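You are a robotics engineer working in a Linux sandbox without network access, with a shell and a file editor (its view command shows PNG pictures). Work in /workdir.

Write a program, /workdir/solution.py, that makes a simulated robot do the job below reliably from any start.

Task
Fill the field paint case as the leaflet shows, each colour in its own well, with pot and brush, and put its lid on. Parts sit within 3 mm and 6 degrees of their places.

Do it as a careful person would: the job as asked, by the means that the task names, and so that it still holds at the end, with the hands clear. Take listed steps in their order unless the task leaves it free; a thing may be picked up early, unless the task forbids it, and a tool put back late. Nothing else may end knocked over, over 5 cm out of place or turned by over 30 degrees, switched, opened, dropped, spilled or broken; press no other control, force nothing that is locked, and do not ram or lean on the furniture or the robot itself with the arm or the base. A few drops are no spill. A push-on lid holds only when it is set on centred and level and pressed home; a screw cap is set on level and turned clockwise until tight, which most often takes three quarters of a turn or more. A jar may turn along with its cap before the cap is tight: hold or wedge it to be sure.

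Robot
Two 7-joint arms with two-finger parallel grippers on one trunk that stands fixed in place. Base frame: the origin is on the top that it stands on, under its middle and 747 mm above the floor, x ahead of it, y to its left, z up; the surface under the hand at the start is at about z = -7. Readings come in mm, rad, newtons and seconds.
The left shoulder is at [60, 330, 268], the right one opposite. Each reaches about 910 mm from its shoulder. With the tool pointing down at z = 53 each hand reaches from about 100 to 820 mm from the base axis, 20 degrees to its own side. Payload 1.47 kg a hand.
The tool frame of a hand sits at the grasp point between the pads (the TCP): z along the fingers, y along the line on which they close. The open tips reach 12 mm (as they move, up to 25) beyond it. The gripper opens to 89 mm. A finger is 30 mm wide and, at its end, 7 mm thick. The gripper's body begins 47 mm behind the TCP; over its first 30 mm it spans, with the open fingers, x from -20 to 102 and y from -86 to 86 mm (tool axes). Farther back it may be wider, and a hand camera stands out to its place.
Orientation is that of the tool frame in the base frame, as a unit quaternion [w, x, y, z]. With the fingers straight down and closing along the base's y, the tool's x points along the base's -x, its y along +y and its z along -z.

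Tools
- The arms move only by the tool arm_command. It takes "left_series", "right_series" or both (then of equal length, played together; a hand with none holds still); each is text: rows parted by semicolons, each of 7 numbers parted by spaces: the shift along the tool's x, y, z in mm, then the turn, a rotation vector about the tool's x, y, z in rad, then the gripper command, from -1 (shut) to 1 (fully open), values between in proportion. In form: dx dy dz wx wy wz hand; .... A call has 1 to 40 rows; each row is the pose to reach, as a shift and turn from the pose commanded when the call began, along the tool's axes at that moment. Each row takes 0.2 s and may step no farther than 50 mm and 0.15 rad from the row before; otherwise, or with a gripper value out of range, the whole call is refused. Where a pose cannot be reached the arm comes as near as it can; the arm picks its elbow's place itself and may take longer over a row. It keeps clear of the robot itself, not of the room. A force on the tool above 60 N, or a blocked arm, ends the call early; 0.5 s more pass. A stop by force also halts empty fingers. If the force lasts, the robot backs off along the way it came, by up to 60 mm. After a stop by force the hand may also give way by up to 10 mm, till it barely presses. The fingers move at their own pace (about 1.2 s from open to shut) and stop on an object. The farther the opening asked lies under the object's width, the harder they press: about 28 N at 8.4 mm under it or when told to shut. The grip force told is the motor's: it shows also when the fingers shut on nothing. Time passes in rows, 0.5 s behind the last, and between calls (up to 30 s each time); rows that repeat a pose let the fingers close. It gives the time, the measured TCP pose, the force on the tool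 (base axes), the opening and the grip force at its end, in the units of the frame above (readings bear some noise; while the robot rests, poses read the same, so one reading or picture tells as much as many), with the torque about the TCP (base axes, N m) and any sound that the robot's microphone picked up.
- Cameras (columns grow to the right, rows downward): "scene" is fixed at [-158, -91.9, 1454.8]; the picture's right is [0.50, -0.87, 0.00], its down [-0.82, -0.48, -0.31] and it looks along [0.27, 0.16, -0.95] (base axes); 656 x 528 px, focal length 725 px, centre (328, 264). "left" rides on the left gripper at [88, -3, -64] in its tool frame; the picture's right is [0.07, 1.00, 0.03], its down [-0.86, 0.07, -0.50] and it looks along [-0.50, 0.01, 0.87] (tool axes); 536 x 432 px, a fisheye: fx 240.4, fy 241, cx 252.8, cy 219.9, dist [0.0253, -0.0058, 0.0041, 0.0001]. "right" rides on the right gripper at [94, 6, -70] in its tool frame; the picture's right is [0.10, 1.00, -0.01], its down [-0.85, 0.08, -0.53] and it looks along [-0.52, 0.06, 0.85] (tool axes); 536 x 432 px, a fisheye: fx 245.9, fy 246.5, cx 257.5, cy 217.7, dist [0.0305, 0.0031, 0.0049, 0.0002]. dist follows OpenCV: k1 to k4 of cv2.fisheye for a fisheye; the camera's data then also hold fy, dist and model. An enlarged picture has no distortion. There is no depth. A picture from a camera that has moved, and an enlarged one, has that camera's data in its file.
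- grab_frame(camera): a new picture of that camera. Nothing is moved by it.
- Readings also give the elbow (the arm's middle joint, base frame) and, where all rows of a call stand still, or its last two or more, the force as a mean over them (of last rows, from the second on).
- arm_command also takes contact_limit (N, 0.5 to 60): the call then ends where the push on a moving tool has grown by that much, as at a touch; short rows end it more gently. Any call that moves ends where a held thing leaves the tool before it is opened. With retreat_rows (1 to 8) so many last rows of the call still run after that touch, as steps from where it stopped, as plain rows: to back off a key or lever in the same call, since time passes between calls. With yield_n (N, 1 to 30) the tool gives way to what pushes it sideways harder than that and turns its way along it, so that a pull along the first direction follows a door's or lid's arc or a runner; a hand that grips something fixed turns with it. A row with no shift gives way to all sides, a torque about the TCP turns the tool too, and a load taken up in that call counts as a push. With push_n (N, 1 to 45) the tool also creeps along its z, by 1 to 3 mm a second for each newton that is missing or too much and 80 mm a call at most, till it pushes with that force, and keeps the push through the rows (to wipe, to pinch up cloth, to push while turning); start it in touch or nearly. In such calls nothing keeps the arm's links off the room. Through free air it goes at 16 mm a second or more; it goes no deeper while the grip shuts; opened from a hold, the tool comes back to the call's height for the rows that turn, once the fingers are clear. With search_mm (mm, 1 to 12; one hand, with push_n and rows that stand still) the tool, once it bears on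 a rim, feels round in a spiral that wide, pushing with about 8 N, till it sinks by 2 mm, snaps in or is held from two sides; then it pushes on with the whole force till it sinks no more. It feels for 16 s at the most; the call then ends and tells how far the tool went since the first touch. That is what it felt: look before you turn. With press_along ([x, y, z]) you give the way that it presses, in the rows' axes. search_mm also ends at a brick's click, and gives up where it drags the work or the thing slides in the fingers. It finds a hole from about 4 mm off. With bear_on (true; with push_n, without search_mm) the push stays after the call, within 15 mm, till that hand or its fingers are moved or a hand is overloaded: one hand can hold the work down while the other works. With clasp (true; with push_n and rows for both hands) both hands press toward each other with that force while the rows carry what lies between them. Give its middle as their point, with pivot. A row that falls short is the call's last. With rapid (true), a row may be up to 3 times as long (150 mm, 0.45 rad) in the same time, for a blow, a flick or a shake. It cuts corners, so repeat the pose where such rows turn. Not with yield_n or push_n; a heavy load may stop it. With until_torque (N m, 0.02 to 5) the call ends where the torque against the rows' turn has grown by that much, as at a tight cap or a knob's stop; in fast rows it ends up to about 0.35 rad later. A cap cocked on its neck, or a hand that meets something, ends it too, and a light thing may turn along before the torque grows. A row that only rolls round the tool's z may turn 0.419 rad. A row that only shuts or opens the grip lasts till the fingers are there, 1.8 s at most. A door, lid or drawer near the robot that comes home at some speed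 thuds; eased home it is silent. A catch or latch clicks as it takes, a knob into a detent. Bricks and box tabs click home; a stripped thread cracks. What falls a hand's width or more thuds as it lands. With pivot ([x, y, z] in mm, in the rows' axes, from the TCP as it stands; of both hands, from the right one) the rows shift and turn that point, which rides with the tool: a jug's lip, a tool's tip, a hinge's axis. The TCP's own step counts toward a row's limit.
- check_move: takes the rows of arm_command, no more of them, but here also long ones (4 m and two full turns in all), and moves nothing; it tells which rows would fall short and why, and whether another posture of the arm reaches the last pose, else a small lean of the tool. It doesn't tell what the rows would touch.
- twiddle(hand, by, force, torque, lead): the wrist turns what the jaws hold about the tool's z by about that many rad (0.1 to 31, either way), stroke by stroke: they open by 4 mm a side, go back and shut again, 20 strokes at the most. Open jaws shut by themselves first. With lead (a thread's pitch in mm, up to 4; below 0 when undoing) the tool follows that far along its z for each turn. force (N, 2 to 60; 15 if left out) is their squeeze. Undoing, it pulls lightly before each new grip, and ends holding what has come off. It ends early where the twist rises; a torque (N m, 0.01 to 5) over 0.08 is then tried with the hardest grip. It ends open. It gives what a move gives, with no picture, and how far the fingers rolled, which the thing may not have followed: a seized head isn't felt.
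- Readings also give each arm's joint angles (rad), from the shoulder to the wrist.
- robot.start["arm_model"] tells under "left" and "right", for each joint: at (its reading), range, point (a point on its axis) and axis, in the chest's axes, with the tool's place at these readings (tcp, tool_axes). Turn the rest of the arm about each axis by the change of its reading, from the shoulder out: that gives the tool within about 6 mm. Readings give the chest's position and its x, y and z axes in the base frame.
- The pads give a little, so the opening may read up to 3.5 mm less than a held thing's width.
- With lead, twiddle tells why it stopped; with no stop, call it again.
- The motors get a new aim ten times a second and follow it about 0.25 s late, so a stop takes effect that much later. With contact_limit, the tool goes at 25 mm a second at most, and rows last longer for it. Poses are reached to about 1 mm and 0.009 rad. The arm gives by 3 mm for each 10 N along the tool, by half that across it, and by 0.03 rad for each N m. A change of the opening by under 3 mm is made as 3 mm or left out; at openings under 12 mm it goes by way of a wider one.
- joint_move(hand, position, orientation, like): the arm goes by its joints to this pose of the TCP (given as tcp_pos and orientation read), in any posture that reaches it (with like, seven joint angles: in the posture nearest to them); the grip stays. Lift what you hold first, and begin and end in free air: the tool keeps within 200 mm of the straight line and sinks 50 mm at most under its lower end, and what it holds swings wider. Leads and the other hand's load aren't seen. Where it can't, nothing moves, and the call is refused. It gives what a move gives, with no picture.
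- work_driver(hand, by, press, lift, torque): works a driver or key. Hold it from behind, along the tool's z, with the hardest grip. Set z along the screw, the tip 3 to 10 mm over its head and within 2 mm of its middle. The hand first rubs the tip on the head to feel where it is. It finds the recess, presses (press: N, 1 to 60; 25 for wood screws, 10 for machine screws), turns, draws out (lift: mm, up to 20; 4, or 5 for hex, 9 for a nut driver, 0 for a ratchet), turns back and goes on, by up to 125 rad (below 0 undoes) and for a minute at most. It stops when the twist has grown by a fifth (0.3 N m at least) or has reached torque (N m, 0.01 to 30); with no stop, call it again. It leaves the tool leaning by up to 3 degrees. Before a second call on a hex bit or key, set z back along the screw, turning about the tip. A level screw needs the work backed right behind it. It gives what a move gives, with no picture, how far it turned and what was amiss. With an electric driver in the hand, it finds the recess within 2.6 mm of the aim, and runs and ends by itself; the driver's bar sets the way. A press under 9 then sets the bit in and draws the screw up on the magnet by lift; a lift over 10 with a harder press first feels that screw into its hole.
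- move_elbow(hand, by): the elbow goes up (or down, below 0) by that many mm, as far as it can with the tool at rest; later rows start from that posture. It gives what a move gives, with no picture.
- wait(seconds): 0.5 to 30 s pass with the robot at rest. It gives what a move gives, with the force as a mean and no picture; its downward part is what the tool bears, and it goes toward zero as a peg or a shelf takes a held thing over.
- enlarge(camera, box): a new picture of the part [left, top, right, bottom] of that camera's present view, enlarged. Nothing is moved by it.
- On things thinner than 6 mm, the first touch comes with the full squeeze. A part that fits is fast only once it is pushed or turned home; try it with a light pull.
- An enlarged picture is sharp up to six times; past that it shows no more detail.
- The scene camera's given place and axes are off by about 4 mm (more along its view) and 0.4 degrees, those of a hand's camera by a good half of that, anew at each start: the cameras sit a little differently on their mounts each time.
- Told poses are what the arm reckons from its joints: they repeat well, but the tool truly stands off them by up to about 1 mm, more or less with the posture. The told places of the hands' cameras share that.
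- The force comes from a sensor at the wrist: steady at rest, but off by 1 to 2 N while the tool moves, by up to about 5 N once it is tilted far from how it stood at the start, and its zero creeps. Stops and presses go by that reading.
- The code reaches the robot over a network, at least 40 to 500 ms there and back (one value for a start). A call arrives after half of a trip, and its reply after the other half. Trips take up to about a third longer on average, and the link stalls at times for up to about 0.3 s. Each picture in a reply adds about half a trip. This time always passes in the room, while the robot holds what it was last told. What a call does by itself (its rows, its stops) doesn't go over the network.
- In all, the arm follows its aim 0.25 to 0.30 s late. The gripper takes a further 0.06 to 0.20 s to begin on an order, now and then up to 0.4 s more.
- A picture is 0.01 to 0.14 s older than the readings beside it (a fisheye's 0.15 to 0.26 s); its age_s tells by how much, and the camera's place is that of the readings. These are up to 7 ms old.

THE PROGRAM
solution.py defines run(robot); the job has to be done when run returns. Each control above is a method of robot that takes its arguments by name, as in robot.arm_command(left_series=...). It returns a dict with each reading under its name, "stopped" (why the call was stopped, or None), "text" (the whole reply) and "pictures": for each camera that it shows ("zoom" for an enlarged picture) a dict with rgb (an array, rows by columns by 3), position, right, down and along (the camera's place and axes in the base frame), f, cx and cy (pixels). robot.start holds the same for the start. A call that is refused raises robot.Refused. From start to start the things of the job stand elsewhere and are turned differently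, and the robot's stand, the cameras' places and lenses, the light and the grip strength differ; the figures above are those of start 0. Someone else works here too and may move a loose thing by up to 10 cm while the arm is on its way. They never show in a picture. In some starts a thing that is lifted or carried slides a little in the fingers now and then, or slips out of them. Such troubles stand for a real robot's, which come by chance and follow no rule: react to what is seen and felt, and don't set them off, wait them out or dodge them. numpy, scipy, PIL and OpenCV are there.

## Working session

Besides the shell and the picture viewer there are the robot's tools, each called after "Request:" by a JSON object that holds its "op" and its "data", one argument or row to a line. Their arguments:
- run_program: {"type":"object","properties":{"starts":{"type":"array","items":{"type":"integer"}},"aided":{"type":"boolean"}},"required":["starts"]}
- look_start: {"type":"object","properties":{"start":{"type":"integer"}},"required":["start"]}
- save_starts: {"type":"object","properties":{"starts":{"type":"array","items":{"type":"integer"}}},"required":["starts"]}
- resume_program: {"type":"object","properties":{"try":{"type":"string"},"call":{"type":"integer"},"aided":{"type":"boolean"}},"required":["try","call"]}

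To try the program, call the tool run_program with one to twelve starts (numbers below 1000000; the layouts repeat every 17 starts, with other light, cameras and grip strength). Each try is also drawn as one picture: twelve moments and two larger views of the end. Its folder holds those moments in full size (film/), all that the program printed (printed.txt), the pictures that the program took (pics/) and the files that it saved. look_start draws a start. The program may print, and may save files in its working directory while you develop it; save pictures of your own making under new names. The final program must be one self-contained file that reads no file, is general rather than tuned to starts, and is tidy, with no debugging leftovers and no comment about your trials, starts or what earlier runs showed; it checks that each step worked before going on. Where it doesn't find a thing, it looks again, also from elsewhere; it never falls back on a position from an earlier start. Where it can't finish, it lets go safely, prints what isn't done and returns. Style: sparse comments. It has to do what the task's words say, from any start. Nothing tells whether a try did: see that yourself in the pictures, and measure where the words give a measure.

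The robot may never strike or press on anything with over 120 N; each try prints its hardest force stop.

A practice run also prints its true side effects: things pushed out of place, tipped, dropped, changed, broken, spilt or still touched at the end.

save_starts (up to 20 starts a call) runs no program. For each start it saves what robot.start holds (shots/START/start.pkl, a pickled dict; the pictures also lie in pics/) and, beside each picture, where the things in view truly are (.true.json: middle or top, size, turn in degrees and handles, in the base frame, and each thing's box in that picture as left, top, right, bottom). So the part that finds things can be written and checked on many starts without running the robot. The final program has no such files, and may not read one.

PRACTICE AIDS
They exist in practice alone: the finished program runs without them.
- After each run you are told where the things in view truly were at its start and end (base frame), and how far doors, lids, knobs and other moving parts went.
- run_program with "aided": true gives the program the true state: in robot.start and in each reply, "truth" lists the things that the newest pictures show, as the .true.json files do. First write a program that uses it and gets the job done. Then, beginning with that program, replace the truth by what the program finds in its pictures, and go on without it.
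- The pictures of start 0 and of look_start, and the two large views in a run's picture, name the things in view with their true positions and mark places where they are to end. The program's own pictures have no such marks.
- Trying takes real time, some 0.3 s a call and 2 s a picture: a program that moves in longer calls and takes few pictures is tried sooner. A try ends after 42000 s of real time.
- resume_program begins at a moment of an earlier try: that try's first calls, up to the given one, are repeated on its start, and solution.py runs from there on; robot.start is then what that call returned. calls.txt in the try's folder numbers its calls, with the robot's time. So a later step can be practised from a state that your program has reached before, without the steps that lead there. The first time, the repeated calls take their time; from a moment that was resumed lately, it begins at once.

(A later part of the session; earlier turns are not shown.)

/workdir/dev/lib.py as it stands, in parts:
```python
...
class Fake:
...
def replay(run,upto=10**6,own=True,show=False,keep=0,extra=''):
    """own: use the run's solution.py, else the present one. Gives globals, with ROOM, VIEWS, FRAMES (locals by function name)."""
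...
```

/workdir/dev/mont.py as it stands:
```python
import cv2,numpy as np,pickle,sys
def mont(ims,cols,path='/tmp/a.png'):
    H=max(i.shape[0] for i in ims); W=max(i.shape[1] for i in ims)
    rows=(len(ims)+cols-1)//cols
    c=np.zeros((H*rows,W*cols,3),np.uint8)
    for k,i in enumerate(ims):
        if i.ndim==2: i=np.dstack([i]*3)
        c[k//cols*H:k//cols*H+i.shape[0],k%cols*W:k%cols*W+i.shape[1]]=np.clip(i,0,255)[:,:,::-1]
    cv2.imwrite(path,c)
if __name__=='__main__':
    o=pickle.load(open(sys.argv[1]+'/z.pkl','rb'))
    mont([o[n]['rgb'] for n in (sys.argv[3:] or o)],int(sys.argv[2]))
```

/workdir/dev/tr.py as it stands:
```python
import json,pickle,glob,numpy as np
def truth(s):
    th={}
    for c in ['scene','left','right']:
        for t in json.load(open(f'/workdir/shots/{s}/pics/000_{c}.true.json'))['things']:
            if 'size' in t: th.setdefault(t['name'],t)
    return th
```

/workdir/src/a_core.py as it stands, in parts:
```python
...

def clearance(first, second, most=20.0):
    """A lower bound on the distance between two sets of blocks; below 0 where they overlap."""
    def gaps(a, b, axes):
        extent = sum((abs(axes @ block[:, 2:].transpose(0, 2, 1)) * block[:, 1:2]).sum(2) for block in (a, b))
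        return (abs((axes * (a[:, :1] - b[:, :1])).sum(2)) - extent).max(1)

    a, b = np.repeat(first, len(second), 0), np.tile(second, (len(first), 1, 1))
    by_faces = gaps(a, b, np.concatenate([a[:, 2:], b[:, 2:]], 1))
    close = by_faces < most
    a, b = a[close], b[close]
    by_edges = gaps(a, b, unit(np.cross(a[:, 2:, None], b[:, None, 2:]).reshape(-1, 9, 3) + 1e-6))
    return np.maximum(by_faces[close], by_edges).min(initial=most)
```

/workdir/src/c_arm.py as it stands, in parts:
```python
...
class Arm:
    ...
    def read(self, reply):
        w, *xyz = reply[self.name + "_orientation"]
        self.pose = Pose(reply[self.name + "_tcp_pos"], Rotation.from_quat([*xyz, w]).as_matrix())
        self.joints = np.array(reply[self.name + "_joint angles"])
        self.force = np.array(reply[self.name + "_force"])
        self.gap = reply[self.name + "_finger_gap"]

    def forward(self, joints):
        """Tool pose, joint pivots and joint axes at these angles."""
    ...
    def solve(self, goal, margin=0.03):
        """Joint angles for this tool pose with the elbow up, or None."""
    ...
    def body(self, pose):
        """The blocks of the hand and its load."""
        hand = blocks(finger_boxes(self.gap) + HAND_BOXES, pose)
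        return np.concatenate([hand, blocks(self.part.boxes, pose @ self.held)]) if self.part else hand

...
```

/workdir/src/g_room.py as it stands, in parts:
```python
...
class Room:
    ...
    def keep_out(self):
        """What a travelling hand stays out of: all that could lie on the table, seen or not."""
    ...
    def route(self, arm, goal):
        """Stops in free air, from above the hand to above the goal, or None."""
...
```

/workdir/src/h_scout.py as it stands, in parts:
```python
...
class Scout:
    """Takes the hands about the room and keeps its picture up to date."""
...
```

```bash
cd /workdir && cat src/e_find.py && cat dev/lib.py dev/tail.py dev/ed.py dev/l.py dev/build.sh dev/plan_test.py
```

```text
# ---------------------------------------------------------------- finding things

def directions(vectors, signed):
    """Where the sign of an edge is open, the angles are doubled."""
    x, y = vectors[..., 0], vectors[..., 1]
    return vectors if signed else np.stack([x * x - y * y, 2 * x * y], -1)


def plan_slopes(views, outline, z, low, high, cell):
    """Directions of the feature's slopes on a map of the level z, from all these views."""
    xs, ys = np.meshgrid(np.arange(low[0], high[0], cell), np.arange(low[1], high[1], cell))
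    places = np.dstack([xs, ys, np.full_like(xs, z)])
    total, count = np.zeros((*xs.shape, 2), np.float32), np.zeros(xs.shape, np.float32)
    for view in views:
        pixels = view.project(places)
        shown = cv2.erode(view.shows(pixels).astype(np.uint8), np.ones((5, 5)))
        if not shown.any():
            continue
        blur = 0.6 * cell * np.median(view.density(places[shown > 0]))
        level = sample(cv2.GaussianBlur(getattr(view, outline.feature), (0, 0), blur), pixels)
        slopes = np.dstack([cv2.Sobel(level, -1, 1, 0), cv2.Sobel(level, -1, 0, 1)]) / 4
        slopes /= np.hypot(norm(slopes), outline.contrast)[..., None]
        total += directions(slopes, outline.signed) * shown[..., None]
        count += shown
    return total / np.maximum(count, 1)[..., None]


def likely_places(views, outline, z, low, high, cell, yaws, count=4):
    """Level poses within these bounds at which the outline agrees best with the pictures."""
    points, _, rise = outline.visible(1e4 * Z)
    half = int(norm(points[:, :2]).max() / cell) + 2
    slopes = plan_slopes(views, outline, z + np.median(points[:, 2]),
                         np.subtract(low[:2], half * cell), np.add(high[:2], (half + 1) * cell), cell)
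    best, best_yaw = -np.inf, 0.0
    for yaw in yaws:
        R = about(Z, yaw)
        at = np.round(points @ R.T / cell).astype(int) + half
        stamp = np.zeros((2 * half + 1, 2 * half + 1, 2), np.float32)
        np.add.at(stamp, (at[:, 1], at[:, 0]), directions((rise @ R.T)[:, :2], outline.signed))
        score = cv2.matchTemplate(slopes, stamp, cv2.TM_CCORR)
        best, best_yaw = np.maximum(best, score), np.where(score > best, yaw, best_yaw)
    for _ in range(count):
        row, column = np.unravel_index(best.argmax(), best.shape)
        yield Pose([low[0] + column * cell, low[1] + row * cell, z], about(Z, best_yaw[row, column]))
        cv2.circle(best, (int(column), int(row)), int(14 / cell), -1e6, -1)


def best_of(fits):
    return max(fits, key=lambda fit: fit[1], default=(None, 0.0))


def four_corners(contour):
    hull = cv2.convexHull(contour).astype(np.float32)
    if len(hull) < 4:
        return None
    quad = cv2.approxPolyN(hull, 4).reshape(-1, 2)
    return quad if cv2.contourArea(contour) > 0.72 * cv2.contourArea(quad) else None


def even_patches(view, z):
    """Corners of the evenly coloured patches that could be a face of a pan."""
    density = view.density(view.on_level(np.array(view.hidden.shape[::-1]) / 2, z))
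    blur = max(0.3, 0.25 * density)
    tone = np.log(cv2.GaussianBlur(view.rgb, (0, 0), blur) + 50)
    slope = np.hypot(cv2.Sobel(tone, -1, 1, 0), cv2.Sobel(tone, -1, 0, 1)).max(2) * np.hypot(1, blur) / 8
    for limit in (0.045, 0.02):
        count, labels, boxes, middles = cv2.connectedComponentsWithStats(np.uint8(slope < limit), connectivity=4)
        areas = boxes[:, 4] / view.density(view.on_level(middles, z)) ** 2
        for label in np.flatnonzero((areas > 25) & (areas < 1200) & (np.arange(count) > 0)):
            patch = cv2.dilate(np.uint8(labels == label), np.ones((3, 3)), iterations=int(1.5 + blur))
            quad = four_corners(cv2.findContours(patch, cv2.RETR_EXTERNAL, cv2.CHAIN_APPROX_SIMPLE)[0][0])
            if quad is not None and view.shows(quad).all():
                yield quad


def pan_guesses(view, quad, z, scale):
    """Poses of a pan that would show such a patch at about this height."""
    flat = view.on_level(quad, z)
    sides = sorted([flat[1] - flat[0] + flat[2] - flat[3], flat[2] - flat[1] + flat[3] - flat[0]], key=norm)
    short, long = norm(np.array(sides)) / 2 / scale
    if not 13 < long < 48:
        return
    half = np.array(PAN_SIZE) * scale / 2
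    face = Pose(flat.mean(0), about(Z, bearing(sides[1]) - 90))
    if 14 < short < 24 and 25 < long < 36:
        yield face + -half[2] * Z
        yield face @ Pose(-half[2] * Z, about(Y, 180))
    if short < 9:
        lying = Pose(-half[0] * Z, about(Y, 90)) if long > 25 else Pose(-half[1] * Z, about(Y, 90) @ about(Z, 90))
        for spin in (0, 180):
            yield face.spun(spin) @ lying @ Pose(-(BAND_LOW + BAND_HIGH) / 2 * Z)
    if 6 < short < 34:
        cake = np.array([[1, 1, 0], [1, -1, 0], [-1, -1, 0], [-1, 1, 0]]) * [*CAKE_SIZE, 0] * scale / 2
        clockwise = quad if cv2.contourArea(quad, True) > 0 else quad[::-1]
        for first in (0, 1):
            image = (np.roll(clockwise, first, 0) - view.centre) / view.f
            for spin in cv2.solvePnPGeneric(cake, image, np.eye(3), None, flags=cv2.SOLVEPNP_IPPE)[1]:
                guess = Pose(face.p, view.camera.R @ turn(spin))
                misfit = norm(view.project(guess(cake)) - np.roll(clockwise, first, 0)).max()
                if misfit < 3 * view.density(face.p):
                    yield guess.backed(PAN_RIM * scale)


def pan_colour(view, pose, scale):
    """The paint's colour as a share of the pan's own white, or None where too little shows."""
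    look = unit(pose.inv(view.camera.p))
    if look[2] > 0.45:
        paint = grid(np.linspace(-7, 7, 5), np.linspace(-12, 12, 7), [PAN_RIM + 0.5])
        rim = rectangle(np.add(CAKE_SIZE, 1.15), step=2)
        white = [point + PAN_RIM * Z for point, out in rim if out @ look > -0.45]
    else:
        side = [point for point, out in rectangle(PAN_SIZE[:2], step=2, trim=3) if out @ look > 0.3]
        paint, white = [p + 1.3 * Z for p in side], [p - 3.2 * Z for p in side]
    if not len(white):
        return None
    paint, white = (view.colours(pose(np.multiply(points, scale))) for points in (paint, white))
    if min(len(paint), len(white)) < 5:
        return None
    return np.median(paint, 0) / np.maximum(np.median(white, 0), 1)


def colour_gaps(first, second):
    """Squared differences between two lists of colours; hue counts for more than lightness."""
    def spread(colours):
        colours = np.array(colours)
        mean = colours.mean(1, keepdims=True)
        return np.c_[(colours - mean) / (mean + 0.35), 1.3 * mean]
    return ((spread(first)[:, None] - spread(second)) ** 2).sum(2)


def read_plan(view):
    """The leaflet's picture from above: the wells' colours, the brush's way round and the picture's pose."""
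    frame = np.uint8(view.blue > 0.16 * view.rgb[..., 2] + np.median(view.blue[view.white > np.median(view.white)]) / 4)
    outer = np.float32([[-1, 1], [1, 1], [1, -1], [-1, -1]] * np.array(CASE_OUTER) / 2)
    found = []
    for contour in cv2.findContours(cv2.morphologyEx(frame, cv2.MORPH_CLOSE, np.ones((3, 3))),
                                    cv2.RETR_LIST, cv2.CHAIN_APPROX_SIMPLE)[0]:
        quad = four_corners(contour) if cv2.contourArea(contour) > 6000 else None
        if quad is None or not view.shows(quad).all():
            continue
        for first in range(4):
            image = np.roll(quad if cv2.contourArea(quad, True) > 0 else quad[::-1], first, 0)
            mapping = cv2.getPerspectiveTransform(outer, image)

            def printed(xs, ys):
                places = grid(xs, ys).reshape(len(xs), len(ys), 2)
                return sample(view.rgb, cv2.perspectiveTransform(places, mapping))

            def tint(xs, ys):
                return printed(xs, ys) / np.maximum(printed(xs, [-36, -34, -32]).mean(1, keepdims=True), 1)

            columns = [np.array([c for c in x + np.linspace(-6, 6, 9) if abs(c) > 10]) for x, _ in WELLS]
            swatches = [tint(xs, y + np.linspace(-11, 11, 9)) for xs, (_, y) in zip(columns, WELLS)]
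            colours = [np.median(swatch, (0, 1)) for swatch in swatches]
            unevenness = np.mean([swatch.std(1).mean() for swatch in swatches])
            distinct = (colour_gaps(colours, colours) + np.eye(12)).min() > 0.01
            if distinct and unevenness < 0.03:
                ends = [tint(SLOT[0] + side * np.linspace(30, 52, 6), [SLOT[1]]).mean((0, 1)) for side in (-1, 1)]
                tip_to_pot = ends[0][0] / ends[0][1] > ends[1][0] / ends[1][1]
                _, spin, shift = cv2.solvePnP(np.c_[outer, np.zeros(4)] * PLAN_SCALE, (image - view.centre) / view.f,
                                              np.eye(3), None, flags=cv2.SOLVEPNP_IPPE)
                found.append(((colours, tip_to_pot, view.camera @ Pose(shift.ravel(), turn(spin))),
                              cv2.contourArea(quad)))
    return best_of(found)[0]


def calibrate(views, poses, mount, fitted_scale, scale):
    """The camera's true mount, the case's pose and (if not given) its scale, from several views of it."""
    outline, first = case_outline(fitted_scale), poses[0]
    matches = [outline.match(view, pose, 1.0)[:3] for view, pose in zip(views, poses)]

    def unpack(v):
        case = Pose(first.p + v[6:9], about(Z, first.yaw + v[9]))
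        return mount @ Pose(v[:3], turn(v[3:6] / 100)), case, scale or 1 + v[10] / 100

    def misses(v):
        new_mount, case, size = unpack(v)
        rows = [((view.project(case(size / fitted_scale * points), view.tool @ new_mount) - pixels) * normals).sum(1)
                / view.density(first.p) for view, (points, pixels, normals) in zip(views, matches)]
        return np.concatenate(rows + [0.4 * v[:3], 2 * v[3:6], 0.01 * v[6:]])

    result = least_squares(misses, np.zeros(11), loss="soft_l1", f_scale=0.2)
    return *unpack(result.x), np.percentile(abs(result.fun), 88)


import glob,sys,pickle
sys.path.insert(0,'/workdir/dev')
from mont import mont
from tr import truth
exec(''.join(open(f).read() for f in sorted(glob.glob('/workdir/src/*.py'))))
np.set_printoptions(precision=2,suppress=True,linewidth=170)
class Fake:
    Refused=KeyError
    def __init__(s,n): s.start=pickle.load(open(f'/workdir/shots/{n}/start.pkl','rb'))
def load_view(k):
    v=View(k,Pose(*k['cam']),Pose(*k['tool'])); v.hidden=np.unpackbits(k['hidden'])[:v.hidden.size].reshape(v.hidden.shape).copy(); v.tag=k['tag']; v.raw=k['rgb']; v.arm=k['arm']; return v
class End(BaseException): pass
class Replay:
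    """feeds a run's recorded replies; VIEWS[call] = View"""
    class Refused(Exception): pass
    def __init__(s,run,upto=10**6):
        s.run=run; s.start,s.log=pickle.load(open(run+'/log.pkl','rb')); s.n=0; s.upto=upto
        s.pics=iter(sorted(glob.glob(run+'/pics/*_zoom.png'),key=lambda f:int(f.split('/')[-1].split('_')[0])))
    def __getattr__(s,name):
        def f(**k):
            if s.n>=min(len(s.log),s.upto): raise End('end')
            n,k0,r=s.log[s.n]; s.n+=1
            if n!=name: raise End(f'diverged at {s.n}: {n} vs {name}')
            if isinstance(r,str): raise s.Refused(r)
            if name=='enlarge': r=dict(r,pictures={'zoom':dict(r['pictures']['zoom'],rgb=cv2.imread(next(s.pics))[:,:,::-1].copy())})
            return r
        return f
def replay(run,upto=10**6,own=True,show=False,keep=0,extra=''):
    """own: use the run's solution.py, else the present one. Gives globals, with ROOM, VIEWS, FRAMES (locals by function name)."""
    text=open(run+'/solution.py' if own else '/workdir/solution.py').read().split('# ---- dev recorder')[0]
    R=Replay(run,upto); G={'VIEWS':{}}; exec(compile(text+extra,'sol','exec'),G)
    G['rel']=rel; G['note']=lambda *a: show and print('#%d'%R.n,*['%.2f'%v if isinstance(v,float) else v for v in a])
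    init=G['View'].__init__; rinit=G['Room'].__init__
    def i2(self,p,*a):
        init(self,p,*a); self.raw=p['rgb']
        if R.n>=keep: G['VIEWS'][R.n]=self
    def r2(self,*a): rinit(self,*a); G['ROOM']=self
    G['View'].__init__=i2; G['Room'].__init__=r2
    try: G['run'](R)
    except End as e:
        print(e); tb=e.__traceback__; G['FRAMES']={}
        while tb: G['FRAMES'][tb.tb_frame.f_code.co_name]=dict(tb.tb_frame.f_locals); tb=tb.tb_next
    return G
def rel(a, b):
    d = a.inv @ b; return np.r_[d.p, np.degrees(turn_vector(d.R))].round(1)
def draw(v,outline=None,pose=None,reach=0.5):
    im=v.raw.copy(); im[v.hidden>0]//=2
    if outline:
        for q in v.project(pose(outline.visible(pose.inv(v.camera.p))[0])): cv2.circle(im,(int(q[0]*16),int(q[1]*16)),12,(255,0,0),-1,shift=4)
        for q in outline.match(v,pose,reach)[1]: cv2.circle(im,(int(q[0]*16),int(q[1]*16)),12,(0,255,0),-1,shift=4)
    return im


# ---- dev recorder
import pickle as _pk, time as _tm, traceback as _tb, resource as _rs
np.set_printoptions(precision=2, suppress=True, linewidth=170)
def rel(a, b):
    d = a.inv @ b; return np.r_[d.p, np.degrees(turn_vector(d.R))].round(1)
def note(*a):
    print('#%d t%.0f' % (len(REC.log), REC.t), *['%.2f' % v if isinstance(v, float) else v for v in a], file=REC.notes, flush=True)
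class Rec:
    def __init__(s, robot):
        s._r = robot; s.start = robot.start; s.Refused = robot.Refused; s.log = []; s.truth = {}; s.t = 0; s._t(robot.start); s.notes = open('notes.txt', 'w')
    def _t(s, r):
        for t in r.get('truth') or []: s.truth[t['name']] = t
        s.t = r.get('t', s.t)
    def __getattr__(s, n):
        f = getattr(s._r, n)
        def g(**k):
            try: r = f(**k)
            except s.Refused as e:
                s.log.append((n, k, str(e))); note('REFUSED', n, e); raise
            s.log.append((n, k, {a: ({c: {x: y for x, y in p.items() if x != 'rgb'} for c, p in b.items()} if a == 'pictures' else b) for a, b in r.items()})); s._t(r)
            if r.get('stopped') and 'as was asked' not in r['stopped']: note('STOP', r['stopped'][:150])
            if n == 'check_move' and 'fall short' in r['text']: note('CHECK', r['text'][:200].replace('\n', ' '))
            if r.get('sound'): note('SOUND', r['sound'])
            return r
        return g
_run = run
def run(robot):
    global REC
    REC = Rec(robot); t = _tm.time()
    try: _run(REC)
    except Exception: note(_tb.format_exc()); print(_tb.format_exc()[-400:])
    finally:
        _pk.dump((dict(robot.start), REC.log), open('log.pkl', 'wb')); print('real %.0f s, cpu %.0f s, %d MB' % (_tm.time() - t, _tm.process_time(), _rs.getrusage(0).ru_maxrss / 1e3))
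def sub(name,*pairs):
    import glob
    p=glob.glob('/workdir/src/'+name+'*.py')[0]; s=open(p).read()
    for pair in pairs:
        if len(pair)==2:
            assert s.count(pair[0])==1,(s.count(pair[0]),pair[0]); s=s.replace(*pair)
        else:
            a=s.index(pair[0]); b=s.index(pair[1],a+1) if pair[1] else len(s); s=s[:a]+pair[2]+s[b:]
    open(p,'w').write(s)
import pickle,sys,numpy as np
np.set_printoptions(precision=2,suppress=True,linewidth=170)
st,log=pickle.load(open(sys.argv[1]+'/log.pkl','rb'))
for i in range(int(sys.argv[2]),int(sys.argv[3])+1):
    n,k,r=log[i-1]
    print(i,n,{a:(np.round(b,2) if isinstance(b,list) else (b[:60] if isinstance(b,str) else b)) for a,b in k.items()})
    if isinstance(r,dict) and 'right_tcp_pos' in r:
        for h in ('right','left'):
            if k.get('hand')==h or h+'_series' in k: print('    ',r[h+'_tcp_pos'],r[h+'_joint angles'],r[h+'_elbow'],r[h+'_force'],r[h+'_finger_gap'],r['stopped'])
cd /workdir; cat src/*.py "$@" dev/tail.py > solution.py; python3 -m py_compile solution.py
exec(open('/workdir/dev/lib.py').read())
import time
def note(*a): pass
NAMES='yellow orange red pink purple blue teal green beige brown grey black'.split()
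CASES={0:(281,46,-91),1:(286,306,-94),10:(306,130,-102),11:(280,40,-93),12:(278,-48,-80),13:(326,-90,-79),14:(305,348,-91)}
def make(n):
    T={}
    for k in range(n,37,17): T={**truth(k),**T}
    room=Room([Arm(Fake(n),k) for k in ('right','left')]); lid=T['paint case lid']; s=room.scale=lid['size'][0]/246
    room.board_top=lid['foot_top_z'][0]; room.table_top=room.board_top-10.5*s
    if n in CASES: x,y,a=CASES[n]; room.case=Pose([x,y,0]).spun(a)
    elif 'field paint case' in T: room.case=Pose(T['field paint case']['centre']).spun(T['field paint case']['yaw'])
    elif 'paint work board' in T: room.case=Pose(T['paint work board']['centre']).spun(T['paint work board']['yaw'])@Pose([-33*s,-66*s,0])
    else: room.case=Pose(T['paint case leaflet']['centre']).spun(T['paint case leaflet']['yaw'])@Pose([-33*s,-337,0])
    room.case=room.case.at_height(room.board_top+8.7*s); room.board=room.case@Pose(np.array([33,66,-8.7])*s); room.leaflet=room.case@Pose([168,264,26],about(X,60))
    room.parts=[Pan(k,s,None) for k in range(12)]+[Brush(s,True),Pot(s),Lid(s)]
    for p,name in zip(room.parts,[f'large {c} paint pan' for c in NAMES]+['red travel brush','steel water pot','paint case lid']):
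        if name not in T: continue
        t=T[name]; p.pose=Pose(t['centre']).spun(t['yaw']); p.lost=False; p.t=t
        if t['tilt']>80: p.pose=p.pose@Pose(R=about(Y,90))
        if 'brush' not in name: p.pose=p.pose+(room.floor(p.pose.p)-p.pose(corners(p.low,p.high))[:,2].min())*Z
        if 5<t['tilt']<80: p.pose=p.pose.at_height(room.board_top+6)
    return room
if __name__=='__main__':
  for n in map(int,sys.argv[1:]):
    room=make(n); pl=Planner(room); out=[]; t0=time.time()
    for p in room.parts:
        txt=''
        for k in range(3):
            if p.lost: break
            g=pl.grip_for(p)
            if g is None: txt+='NONE%s'%p.pose.p.round(); break
            txt+=g.arm.name[0]+'%d'%g.cost
            if pl.seating(g.arm,p,g.tool.inv,g.width): break
            tool=pl.stopover(g.arm,p,g.tool.inv,g.width); txt+='(%d,%d lean%d)>'%(*p.pose.p[:2],180-(p.pose@g.tool).tilt)
            p.pose=(tool@g.tool.inv).levelled().at_height(room.board_top-p.low[2])
        p.seated=True; p.lost=False; out.append(txt)
    print(n,*out,'%.0fs'%(time.time()-t0),flush=True)
```

```bash
cd /workdir && python3 dev/l.py runs/014_start6 147 151; cat runs/014_start6/notes.txt | tail -40 | cut -c1-200
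```

```text
147 enlarge {'camera': 'right', 'box': array([174,  38, 367, 246])}
148 enlarge {'camera': 'right', 'box': array([260, 131, 351, 222])}
149 joint_move {'hand': 'right', 'position': array([ 337.36, -508.7 ,  240.  ]), 'orientation': array([ 0.  ,  0.96, -0.28,  0.  ]), 'like': array([-0.57, -0.49,  0.  ,  2.47, -0.  ,  1.16,  0.  ])}
     [337.7, -509.0, 240.1] [-0.583, -0.485, 0.007, 2.464, 0.007, 1.164, -0.002] [-15.2, -279.9, 552.0] [0.0, -0.1, -0.6] 88.3 None
150 joint_move {'hand': 'left', 'position': array([ 228.79, -220.45,   70.34]), 'orientation': array([-0.  ,  0.84, -0.54, -0.  ]), 'like': array([ 1.27,  0.54,  0.  ,  1.78, -0.  ,  0.83,  0.13])}
     [228.6, -220.5, 70.7] [1.283, 0.539, -0.012, 1.777, 0.01, 0.827, 0.122] [116.0, 143.0, 492.9] [-0.2, 0.0, -0.3] 57.1 None
151 arm_command {'left_series': '0.00000 0.00000 0.00000 0.00000 0.00000 0.00000 0.28790'}
     [228.6, -220.3, 70.5] [1.283, 0.539, -0.012, 1.777, 0.009, 0.827, 0.124] [116.0, 143.0, 492.9] [-0.1, 0.0, 0.0] 57.1 None
#207 t271 CHECK left hand would fall short: row 1, 2 (row 1: the arm would meet the robot's body; short by 6.0 mm and 0.0 rad; no clear posture reaches the last pose from here; it does with the tool t
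#207 t271 TROUBLE there is no way to the pan 2
#208 t272 grip pan 2 right 45.99 33.18 8.00 [  -9.8   -0.   -25.   -46.6   -0.  -173.9]
#210 t281 REFUSED joint_move it found no way there; nothing moved
#211 t281 CHECK right hand would fall short: row 12 (row 12: the arm would meet the robot's body; short by 22.0 mm and 0.105 rad; no clear posture reaches the last pose from here; it does with the too
#211 t281 TROUBLE there is no way to the pan 2
#212 t283 grip pan 2 left 55.51 33.18 8.00 [-13.4   0.  -21.6   0.   60.    0. ]
#218 t292 exam pan 2 [ 152.88 -314.66   13.17] 0.80 1.24 [ 0.4  0.3  0.1 -0.1 -1.2  0. ]
#219 t292 CHECK left hand would fall short: row 1, 2 (row 1: the arm would meet the robot's body; short by 5.0 mm and 0.0 rad; no clear posture reaches the last pose from here)
#219 t292 TROUBLE the left hand cannot get at the pan 2
#221 t296 grip pan 2 left 55.88 33.18 8.00 [  -9.8   -0.   -25.   -46.6   -0.  -173.9]
#225 t305 REFUSED joint_move it found no way there; nothing moved
#226 t305 CHECK left hand would fall short: row 1, 2 (row 1: the arm would meet the robot's body; short by 5.0 mm and 0.0 rad; no clear posture reaches the last pose from here; it does with the tool t
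#226 t305 TROUBLE there is no way to the pan 2
#227 t306 grip pan 2 right 60.98 33.18 8.00 [  -9.8   -0.   -25.   -46.6   -0.  -173.9]
#229 t316 REFUSED joint_move it found no way there; nothing moved
#230 t316 CHECK right hand would fall short: row 12 (row 12: the arm would meet the robot's body; short by 21.0 mm and 0.105 rad; no clear posture reaches the last pose from here; it does with the too
#230 t316 TROUBLE there is no way to the pan 2
#231 t318 grip pan 2 left 70.51 33.18 8.00 [-13.4   0.  -21.6   0.   60.    0. ]
#237 t327 exam pan 2 [ 152.86 -314.2    13.27] 0.80 1.37 [  -0.2   -0.1    0.     2.1   -0.1 -180. ]
#238 t327 CHECK left hand would fall short: row 1, 2 (row 1: the arm would meet the robot's body; short by 5.0 mm and 0.0 rad; no clear posture reaches the last pose from here)
#238 t327 TROUBLE the left hand cannot get at the pan 2
#240 t330 grip pan 2 left 70.88 33.18 8.00 [  -9.8   -0.   -25.   -46.6   -0.  -173.9]
#244 t339 REFUSED joint_move it found no way there; nothing moved
#245 t339 CHECK left hand would fall short: row 1, 2 (row 1: the arm would meet the robot's body; short by 5.0 mm and 0.0 rad; no clear posture reaches the last pose from here; it does with the tool t
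#245 t339 TROUBLE there is no way to the pan 2
#246 t341 Traceback (most recent call last):
  File "solution.py", line 1696, in run
    try: _run(REC)
         ~~~~^^^^^
  File "solution.py", line 1664, in run
    job.work()
    ~~~~~~~~^^
  File "solution.py", line 1657, in work
    self.put_in(part)
    ~~~~~~~~~~~^^^^^^
  File "solution.py", line 1652, in put_in
    raise GiveUp(f"the {part.name} would not go into its place")
<run_path>.GiveUp: the pan 2 would not go into its place
```

```bash
cd /workdir && cat > /tmp/t.py <<'E'
exec(open('/workdir/dev/lib.py').read())
st,log=pickle.load(open('runs/014_start6/log.pkl','rb'))
a=Arm(Fake(6),'left')
q0=np.array(log[148][2]['left_joint angles']); q1=np.array(log[149][2]['left_joint angles'])
print(q0,q1,log[148][2]['t'],log[149][2]['t'])
print(log[149][2]['text'][:1500])
for q in np.linspace(q0,q1,21):
    p=a.forward(q)[0]; print(p.p, 180-p.tilt)
# case truth over time
for i,(n,k,r) in enumerate(log):
    if isinstance(r,dict) and r.get('truth'):
        for t in r['truth']:
            if t['name']=='field paint case' and i>125 and i<170: print(i+1,n,t['centre'] if 'centre' in t else t, t.get('yaw'))
E
python3 /tmp/t.py; sed -n 125,156p runs/014_start6/calls.txt | cut -c1-200; grep -n "#1[3-5][0-9]" runs/014_start6/notes.txt | cut -c1-200
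```

```text
[-1.06 -0.49 -0.02  2.47 -0.01  1.16  0.01] [ 1.28  0.54 -0.01  1.78  0.01  0.83  0.12] 187.7 191.3
t: 191.3
left_tcp_pos: [228.6, -220.5, 70.7]
left_orientation: [0.001, 0.841, -0.541, 0.0]
left_force: [-0.2, 0.0, -0.3]
left_wrist_torque: [0.03, -0.03, 0.0]
left_finger_gap: 57.1
left_grip_force: 0.0
left_joint angles: [1.283, 0.539, -0.012, 1.777, 0.01, 0.827, 0.122]
left_elbow: [116.0, 143.0, 492.9]
right_tcp_pos: [337.8, -508.2, 240.0]
right_orientation: [0.0, 0.959, -0.283, 0.0]
right_force: [-0.1, -0.3, -0.2]
right_wrist_torque: [0.03, 0.0, 0.0]
right_finger_gap: 88.3
right_grip_force: 0.1
right_joint angles: [-0.581, -0.487, 0.009, 2.466, 0.005, 1.164, 0.0]
right_elbow: [-16.0, -279.9, 551.2]
chest position: [-0.0, 0.1, 267.9]
chest axes: [[1.0, -0.0001, 0.0], [0.0001, 1.0, 0.0], [0.0, 0.0, 1.0]]
[214.02 621.89 240.01] 0.07338489265487169
[254.98 612.85 238.51] 0.06489383948701288
[295.9  598.15 236.27] 0.05650177025168546
[336.   577.66 233.28] 0.04819434027379543
[374.43 551.35 229.54] 0.03997678346345879
[410.33 519.32 225.04] 0.03189060304472946
[442.85 481.81 219.78] 0.02406741447003924
[471.14 439.19 213.76] 0.01692490864044771
[494.4  391.96 206.98] 0.011919691581852021
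[511.9  340.74 199.45] 0.012314632183660024
[522.99 286.29 191.17] 0.01797733223219211
[527.13 229.45 182.15] 0.025838741726403214
[523.87 171.17 172.41] 0.0346321642080909
[512.92 112.47 161.96] 0.044007354561841794
[494.15  54.4  150.8 ] 0.053869152711769175
[467.56  -1.92 138.97] 0.06420351090355325
[433.33 -55.39 126.47] 0.07502621893945616
[ 391.78 -104.93  113.32] 0.08636415190002822
[ 343.42 -149.49   99.56] 0.09824687932635356
[ 288.9  -188.1    85.19] 0.11070220056268454
[ 229.02 -219.87   70.26] 0.12375343734541389
127 arm_command [302.0, 14.0, 20.0] -100.0
128 arm_command [302.0, 14.0, 20.0] -100.0
129 joint_move [302.0, 14.0, 20.0] -100.0
130 arm_command [302.0, 14.0, 20.0] -100.0
131 enlarge [302.0, 14.0, 20.0] -100.0
132 enlarge [302.0, 14.0, 20.0] -100.0
133 arm_command [302.0, 14.0, 20.0] -100.0
134 arm_command [302.0, 13.0, 20.0] -100.0
135 arm_command [302.0, 14.0, 20.0] -100.0
136 arm_command [302.0, 14.0, 20.0] -100.0
137 arm_command [302.0, 14.0, 20.0] -100.0
138 enlarge [302.0, 14.0, 20.0] -100.0
139 enlarge [302.0, 14.0, 20.0] -100.0
141 joint_move [302.0, 14.0, 20.0] -100.0
142 arm_command [302.0, 14.0, 20.0] -100.0
143 enlarge [302.0, 14.0, 20.0] -100.0
144 arm_command [302.0, 14.0, 20.0] -100.0
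150 joint_move [194.0, -157.0, 20.0] -132.0
151 arm_command [194.0, -157.0, 20.0] -132.0
152 enlarge [194.0, -157.0, 20.0] -132.0
153 arm_command [194.0, -157.0, 20.0] -132.0
125 150.9 s arm_command
126 152.4 s arm_command
127 154.0 s arm_command
128 155.0 s arm_command
129 157.3 s joint_move
130 159.1 s arm_command
131 159.3 s enlarge
132 159.6 s enlarge
133 161.7 s arm_command
134 166.7 s arm_command
135 167.9 s arm_command
136 169.5 s arm_command
137 170.8 s arm_command
138 171.0 s enlarge
139 171.5 s enlarge
140 174.6 s joint_move
141 177.2 s joint_move
142 178.8 s arm_command
143 179.0 s enlarge
144 180.1 s arm_command
145 182.4 s joint_move
146 184.0 s arm_command
147 184.2 s enlarge
148 184.8 s enlarge
149 187.7 s joint_move
150 191.3 s joint_move
151 192.3 s arm_command
152 192.5 s enlarge
153 193.6 s arm_command
154 197.3 s joint_move
155 199.5 s joint_move
156 200.5 s arm_command
64:#131 t159 held pan 1 0.73 [-0.2 -0.2 -0.5  0.4 -0.  -0.3] 33.10
65:#132 t159 case 0.79 [ 0.3 -0.2 -0.3  0.   0.   0.3]
66:#134 t167 insert pan 1 0.49 [ 0.8 -2.3  1.6] [ 0.6  0.4  0.5  0.2 -0.2  0.1]
67:#138 t171 exam pan 1 [361.19 105.48  18.05] 0.84 0.67 [ 0.1  0.5  0.2 -0.3 -0.5  0.3]
68:#139 t171 case 0.80 [ 0.1  0.7 -0.1  0.   0.  -0.2]
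69:#139 t171 SEATED pan 1 [ 0.4 -0.1  0.8 -0.  -0.7  0.6]
70:#139 t171 grip pan 2 right 5.53 33.18 8.00 [   2.    0.  -23.   -0.   -0. -180.]
71:#143 t179 exam pan 2 [ 206.43 -155.55   12.36] 0.00 0.00 [0. 0. 0. 0. 0. 0.]
72:#143 t179 TROUBLE the pan 2 is not where it was
73:#148 t184 exam pan 2 [ 228.11 -218.51   13.96] 0.84 2.33 [ -9.5  56.4  -1.5   0.3  -0.9 -39.1]
74:#148 t184 grip pan 2 left 7.81 33.18 8.00 [  2.   0. -23.   0.   0.   0.]
75:#152 t192 exam pan 2 [ 227.96 -218.63   12.36] 0.00 0.00 [0. 0. 0. 0. 0. 0.]
76:#152 t192 TROUBLE the pan 2 is not where it was
77:#158 t200 exam pan 2 [ 292.66 -109.44   15.21] 0.78 1.35 [-0.8  0.1  2.6  0.3  1.3  0.1]
78:#159 t200 exam pan 2 [ 151.77 -346.02   14.63] 0.72 0.18 [-0.3  1.4 -3.3  0.2  1.3  0.3]
```

```bash
cd /workdir && tail -32 runs/014_start0/notes.txt | cut -c1-160 | head -22; cat > /tmp/t.py <<'E'
exec(open('/workdir/dev/lib.py').read())
G=replay('runs/014_start0',keep=10**6,extra='''
_tr=Scout.travel
def tr(self,arm,goal):
    r=self.room.route(arm,goal)
    if r is None and self.room.board:
        global DBG; DBG=(arm,goal); raise END('no route')
    return _tr(self,arm,goal)
Scout.travel=tr
'''.replace('END','__import__("__main__").End'))
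room=G['ROOM']; arm,goal=G['DBG']
print(arm.name,arm.aim.p,arm.aim.yaw,arm.aim.tilt,arm.joints,goal.p,goal.yaw,goal.tilt,arm.solve(goal))
ko=room.keep_out()
for rise in range(0,160,10):
    s=goal+rise*Z; print(rise,[round(float(G['clearance'](arm.body(s),ko[i:i+1]))) for i in range(4)],G['clearance'](arm.body(s),ko),arm.solve(s))
E
python3 /tmp/t.py
```

```text
#122 t140 grip pan 1 right 26.11 33.14 8.00 [   0.    0.  -23.   -0.   -0. -180.]
#122 t140 TROUBLE there is no way to the pan 1
#123 t141 grip pan 1 right 28.44 21.50 8.00 [  0.   -2.  -23.5   0.    0.  -90. ]
#123 t141 TROUBLE there is no way to the pan 1
#124 t142 grip pan 1 right 29.31 33.14 8.00 [ -8.1   0.  -24.6   0.    7.    0. ]
#124 t142 TROUBLE there is no way to the pan 1
#125 t143 grip pan 1 right 33.95 33.14 8.00 [   8.1    0.   -24.6   11.     0.  -179.7]
#125 t143 TROUBLE there is no way to the pan 1
#126 t144 grip pan 1 right 36.60 33.14 8.00 [  0.   0. -23.   0.   0.   0.]
#126 t144 TROUBLE there is no way to the pan 1
#127 t145 grip pan 1 right 36.67 33.14 8.00 [  8.1   0.  -24.6   0.   -7.    0. ]
#127 t145 TROUBLE there is no way to the pan 1
#128 t147 grip pan 1 right 37.27 21.50 8.00 [  0.   -2.  -23.5   0.    0.   90. ]
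#128 t147 TROUBLE there is no way to the pan 1
#129 t148 grip pan 1 left 37.82 33.14 8.00 [  -1.    -0.   -24.6  -11.    -0.  -179.7]
#129 t148 TROUBLE the right arm cannot make room
#130 t149 grip pan 1 right 41.05 33.14 8.00 [  -8.1   -0.   -24.6  -11.    -0.  -179.7]
#130 t149 TROUBLE there is no way to the pan 1
#131 t150 Traceback (most recent call last):
  File "solution.py", line 1696, in run
    try: _run(REC)
         ~~~~^^^^^
no route
right [ 162.8  -321.73  263.65] -24.32176334985232 169.9999999999998 [ 0.92 -1.5  -0.42  2.71 -0.27  1.96 -1.92] [131.3  149.43  56.6 ] -46.31514202094415 179.99543144086346 [ 1.42  0.31  0.    2.18 -0.    0.64 -0.91]
0 [20, 20, 20, 20] 11.078050198732853 [ 1.42  0.31  0.    2.18 -0.    0.64 -0.91]
10 [20, 20, 20, 20] 16.732275495440263 [ 1.42  0.29  0.    2.18 -0.    0.67 -0.91]
20 [20, 20, 20, 20] 16.732275495440263 [ 1.42  0.27  0.    2.17 -0.    0.7  -0.91]
30 [20, 20, 20, 20] 16.732275495440263 [ 1.42  0.25  0.    2.17 -0.    0.72 -0.91]
40 [20, 20, 20, 20] 16.732275495440263 [ 1.42  0.23  0.    2.16 -0.    0.75 -0.91]
50 [20, 20, 20, 20] 16.732275495440263 [ 1.42  0.21  0.    2.15 -0.    0.78 -0.91]
60 [20, 20, 20, 20] 16.732275495440263 [ 1.42  0.19  0.    2.14 -0.    0.8  -0.91]
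70 [20, 20, 20, 20] 16.732275495440263 [ 1.42  0.18  0.    2.13 -0.    0.83 -0.91]
80 [20, 20, 20, 20] 16.732275495440263 [ 1.42  0.16  0.    2.12 -0.    0.86 -0.91]
90 [20, 20, 20, 20] 16.732275495440263 [ 1.42  0.15  0.    2.11 -0.    0.88 -0.91]
100 [20, 20, 20, 20] 16.732284842714236 [ 1.42  0.13  0.    2.1  -0.    0.91 -0.91]
110 [20, 20, 20, 20] 16.7324655799557 [ 1.42  0.12  0.    2.09 -0.    0.94 -0.91]
120 [20, 20, 20, 20] 16.732646317197165 [ 1.42  0.1   0.    2.07 -0.    0.97 -0.91]
130 [20, 20, 20, 20] 16.732827054438616 [ 1.42  0.09  0.    2.06 -0.    0.99 -0.91]
140 [20, 20, 20, 20] 16.73300779168008 [ 1.42  0.08  0.    2.04 -0.    1.02 -0.91]
150 [20, 20, 20, 20] 16.733188528921545 [ 1.42  0.07  0.    2.02 -0.    1.05 -0.91]
```

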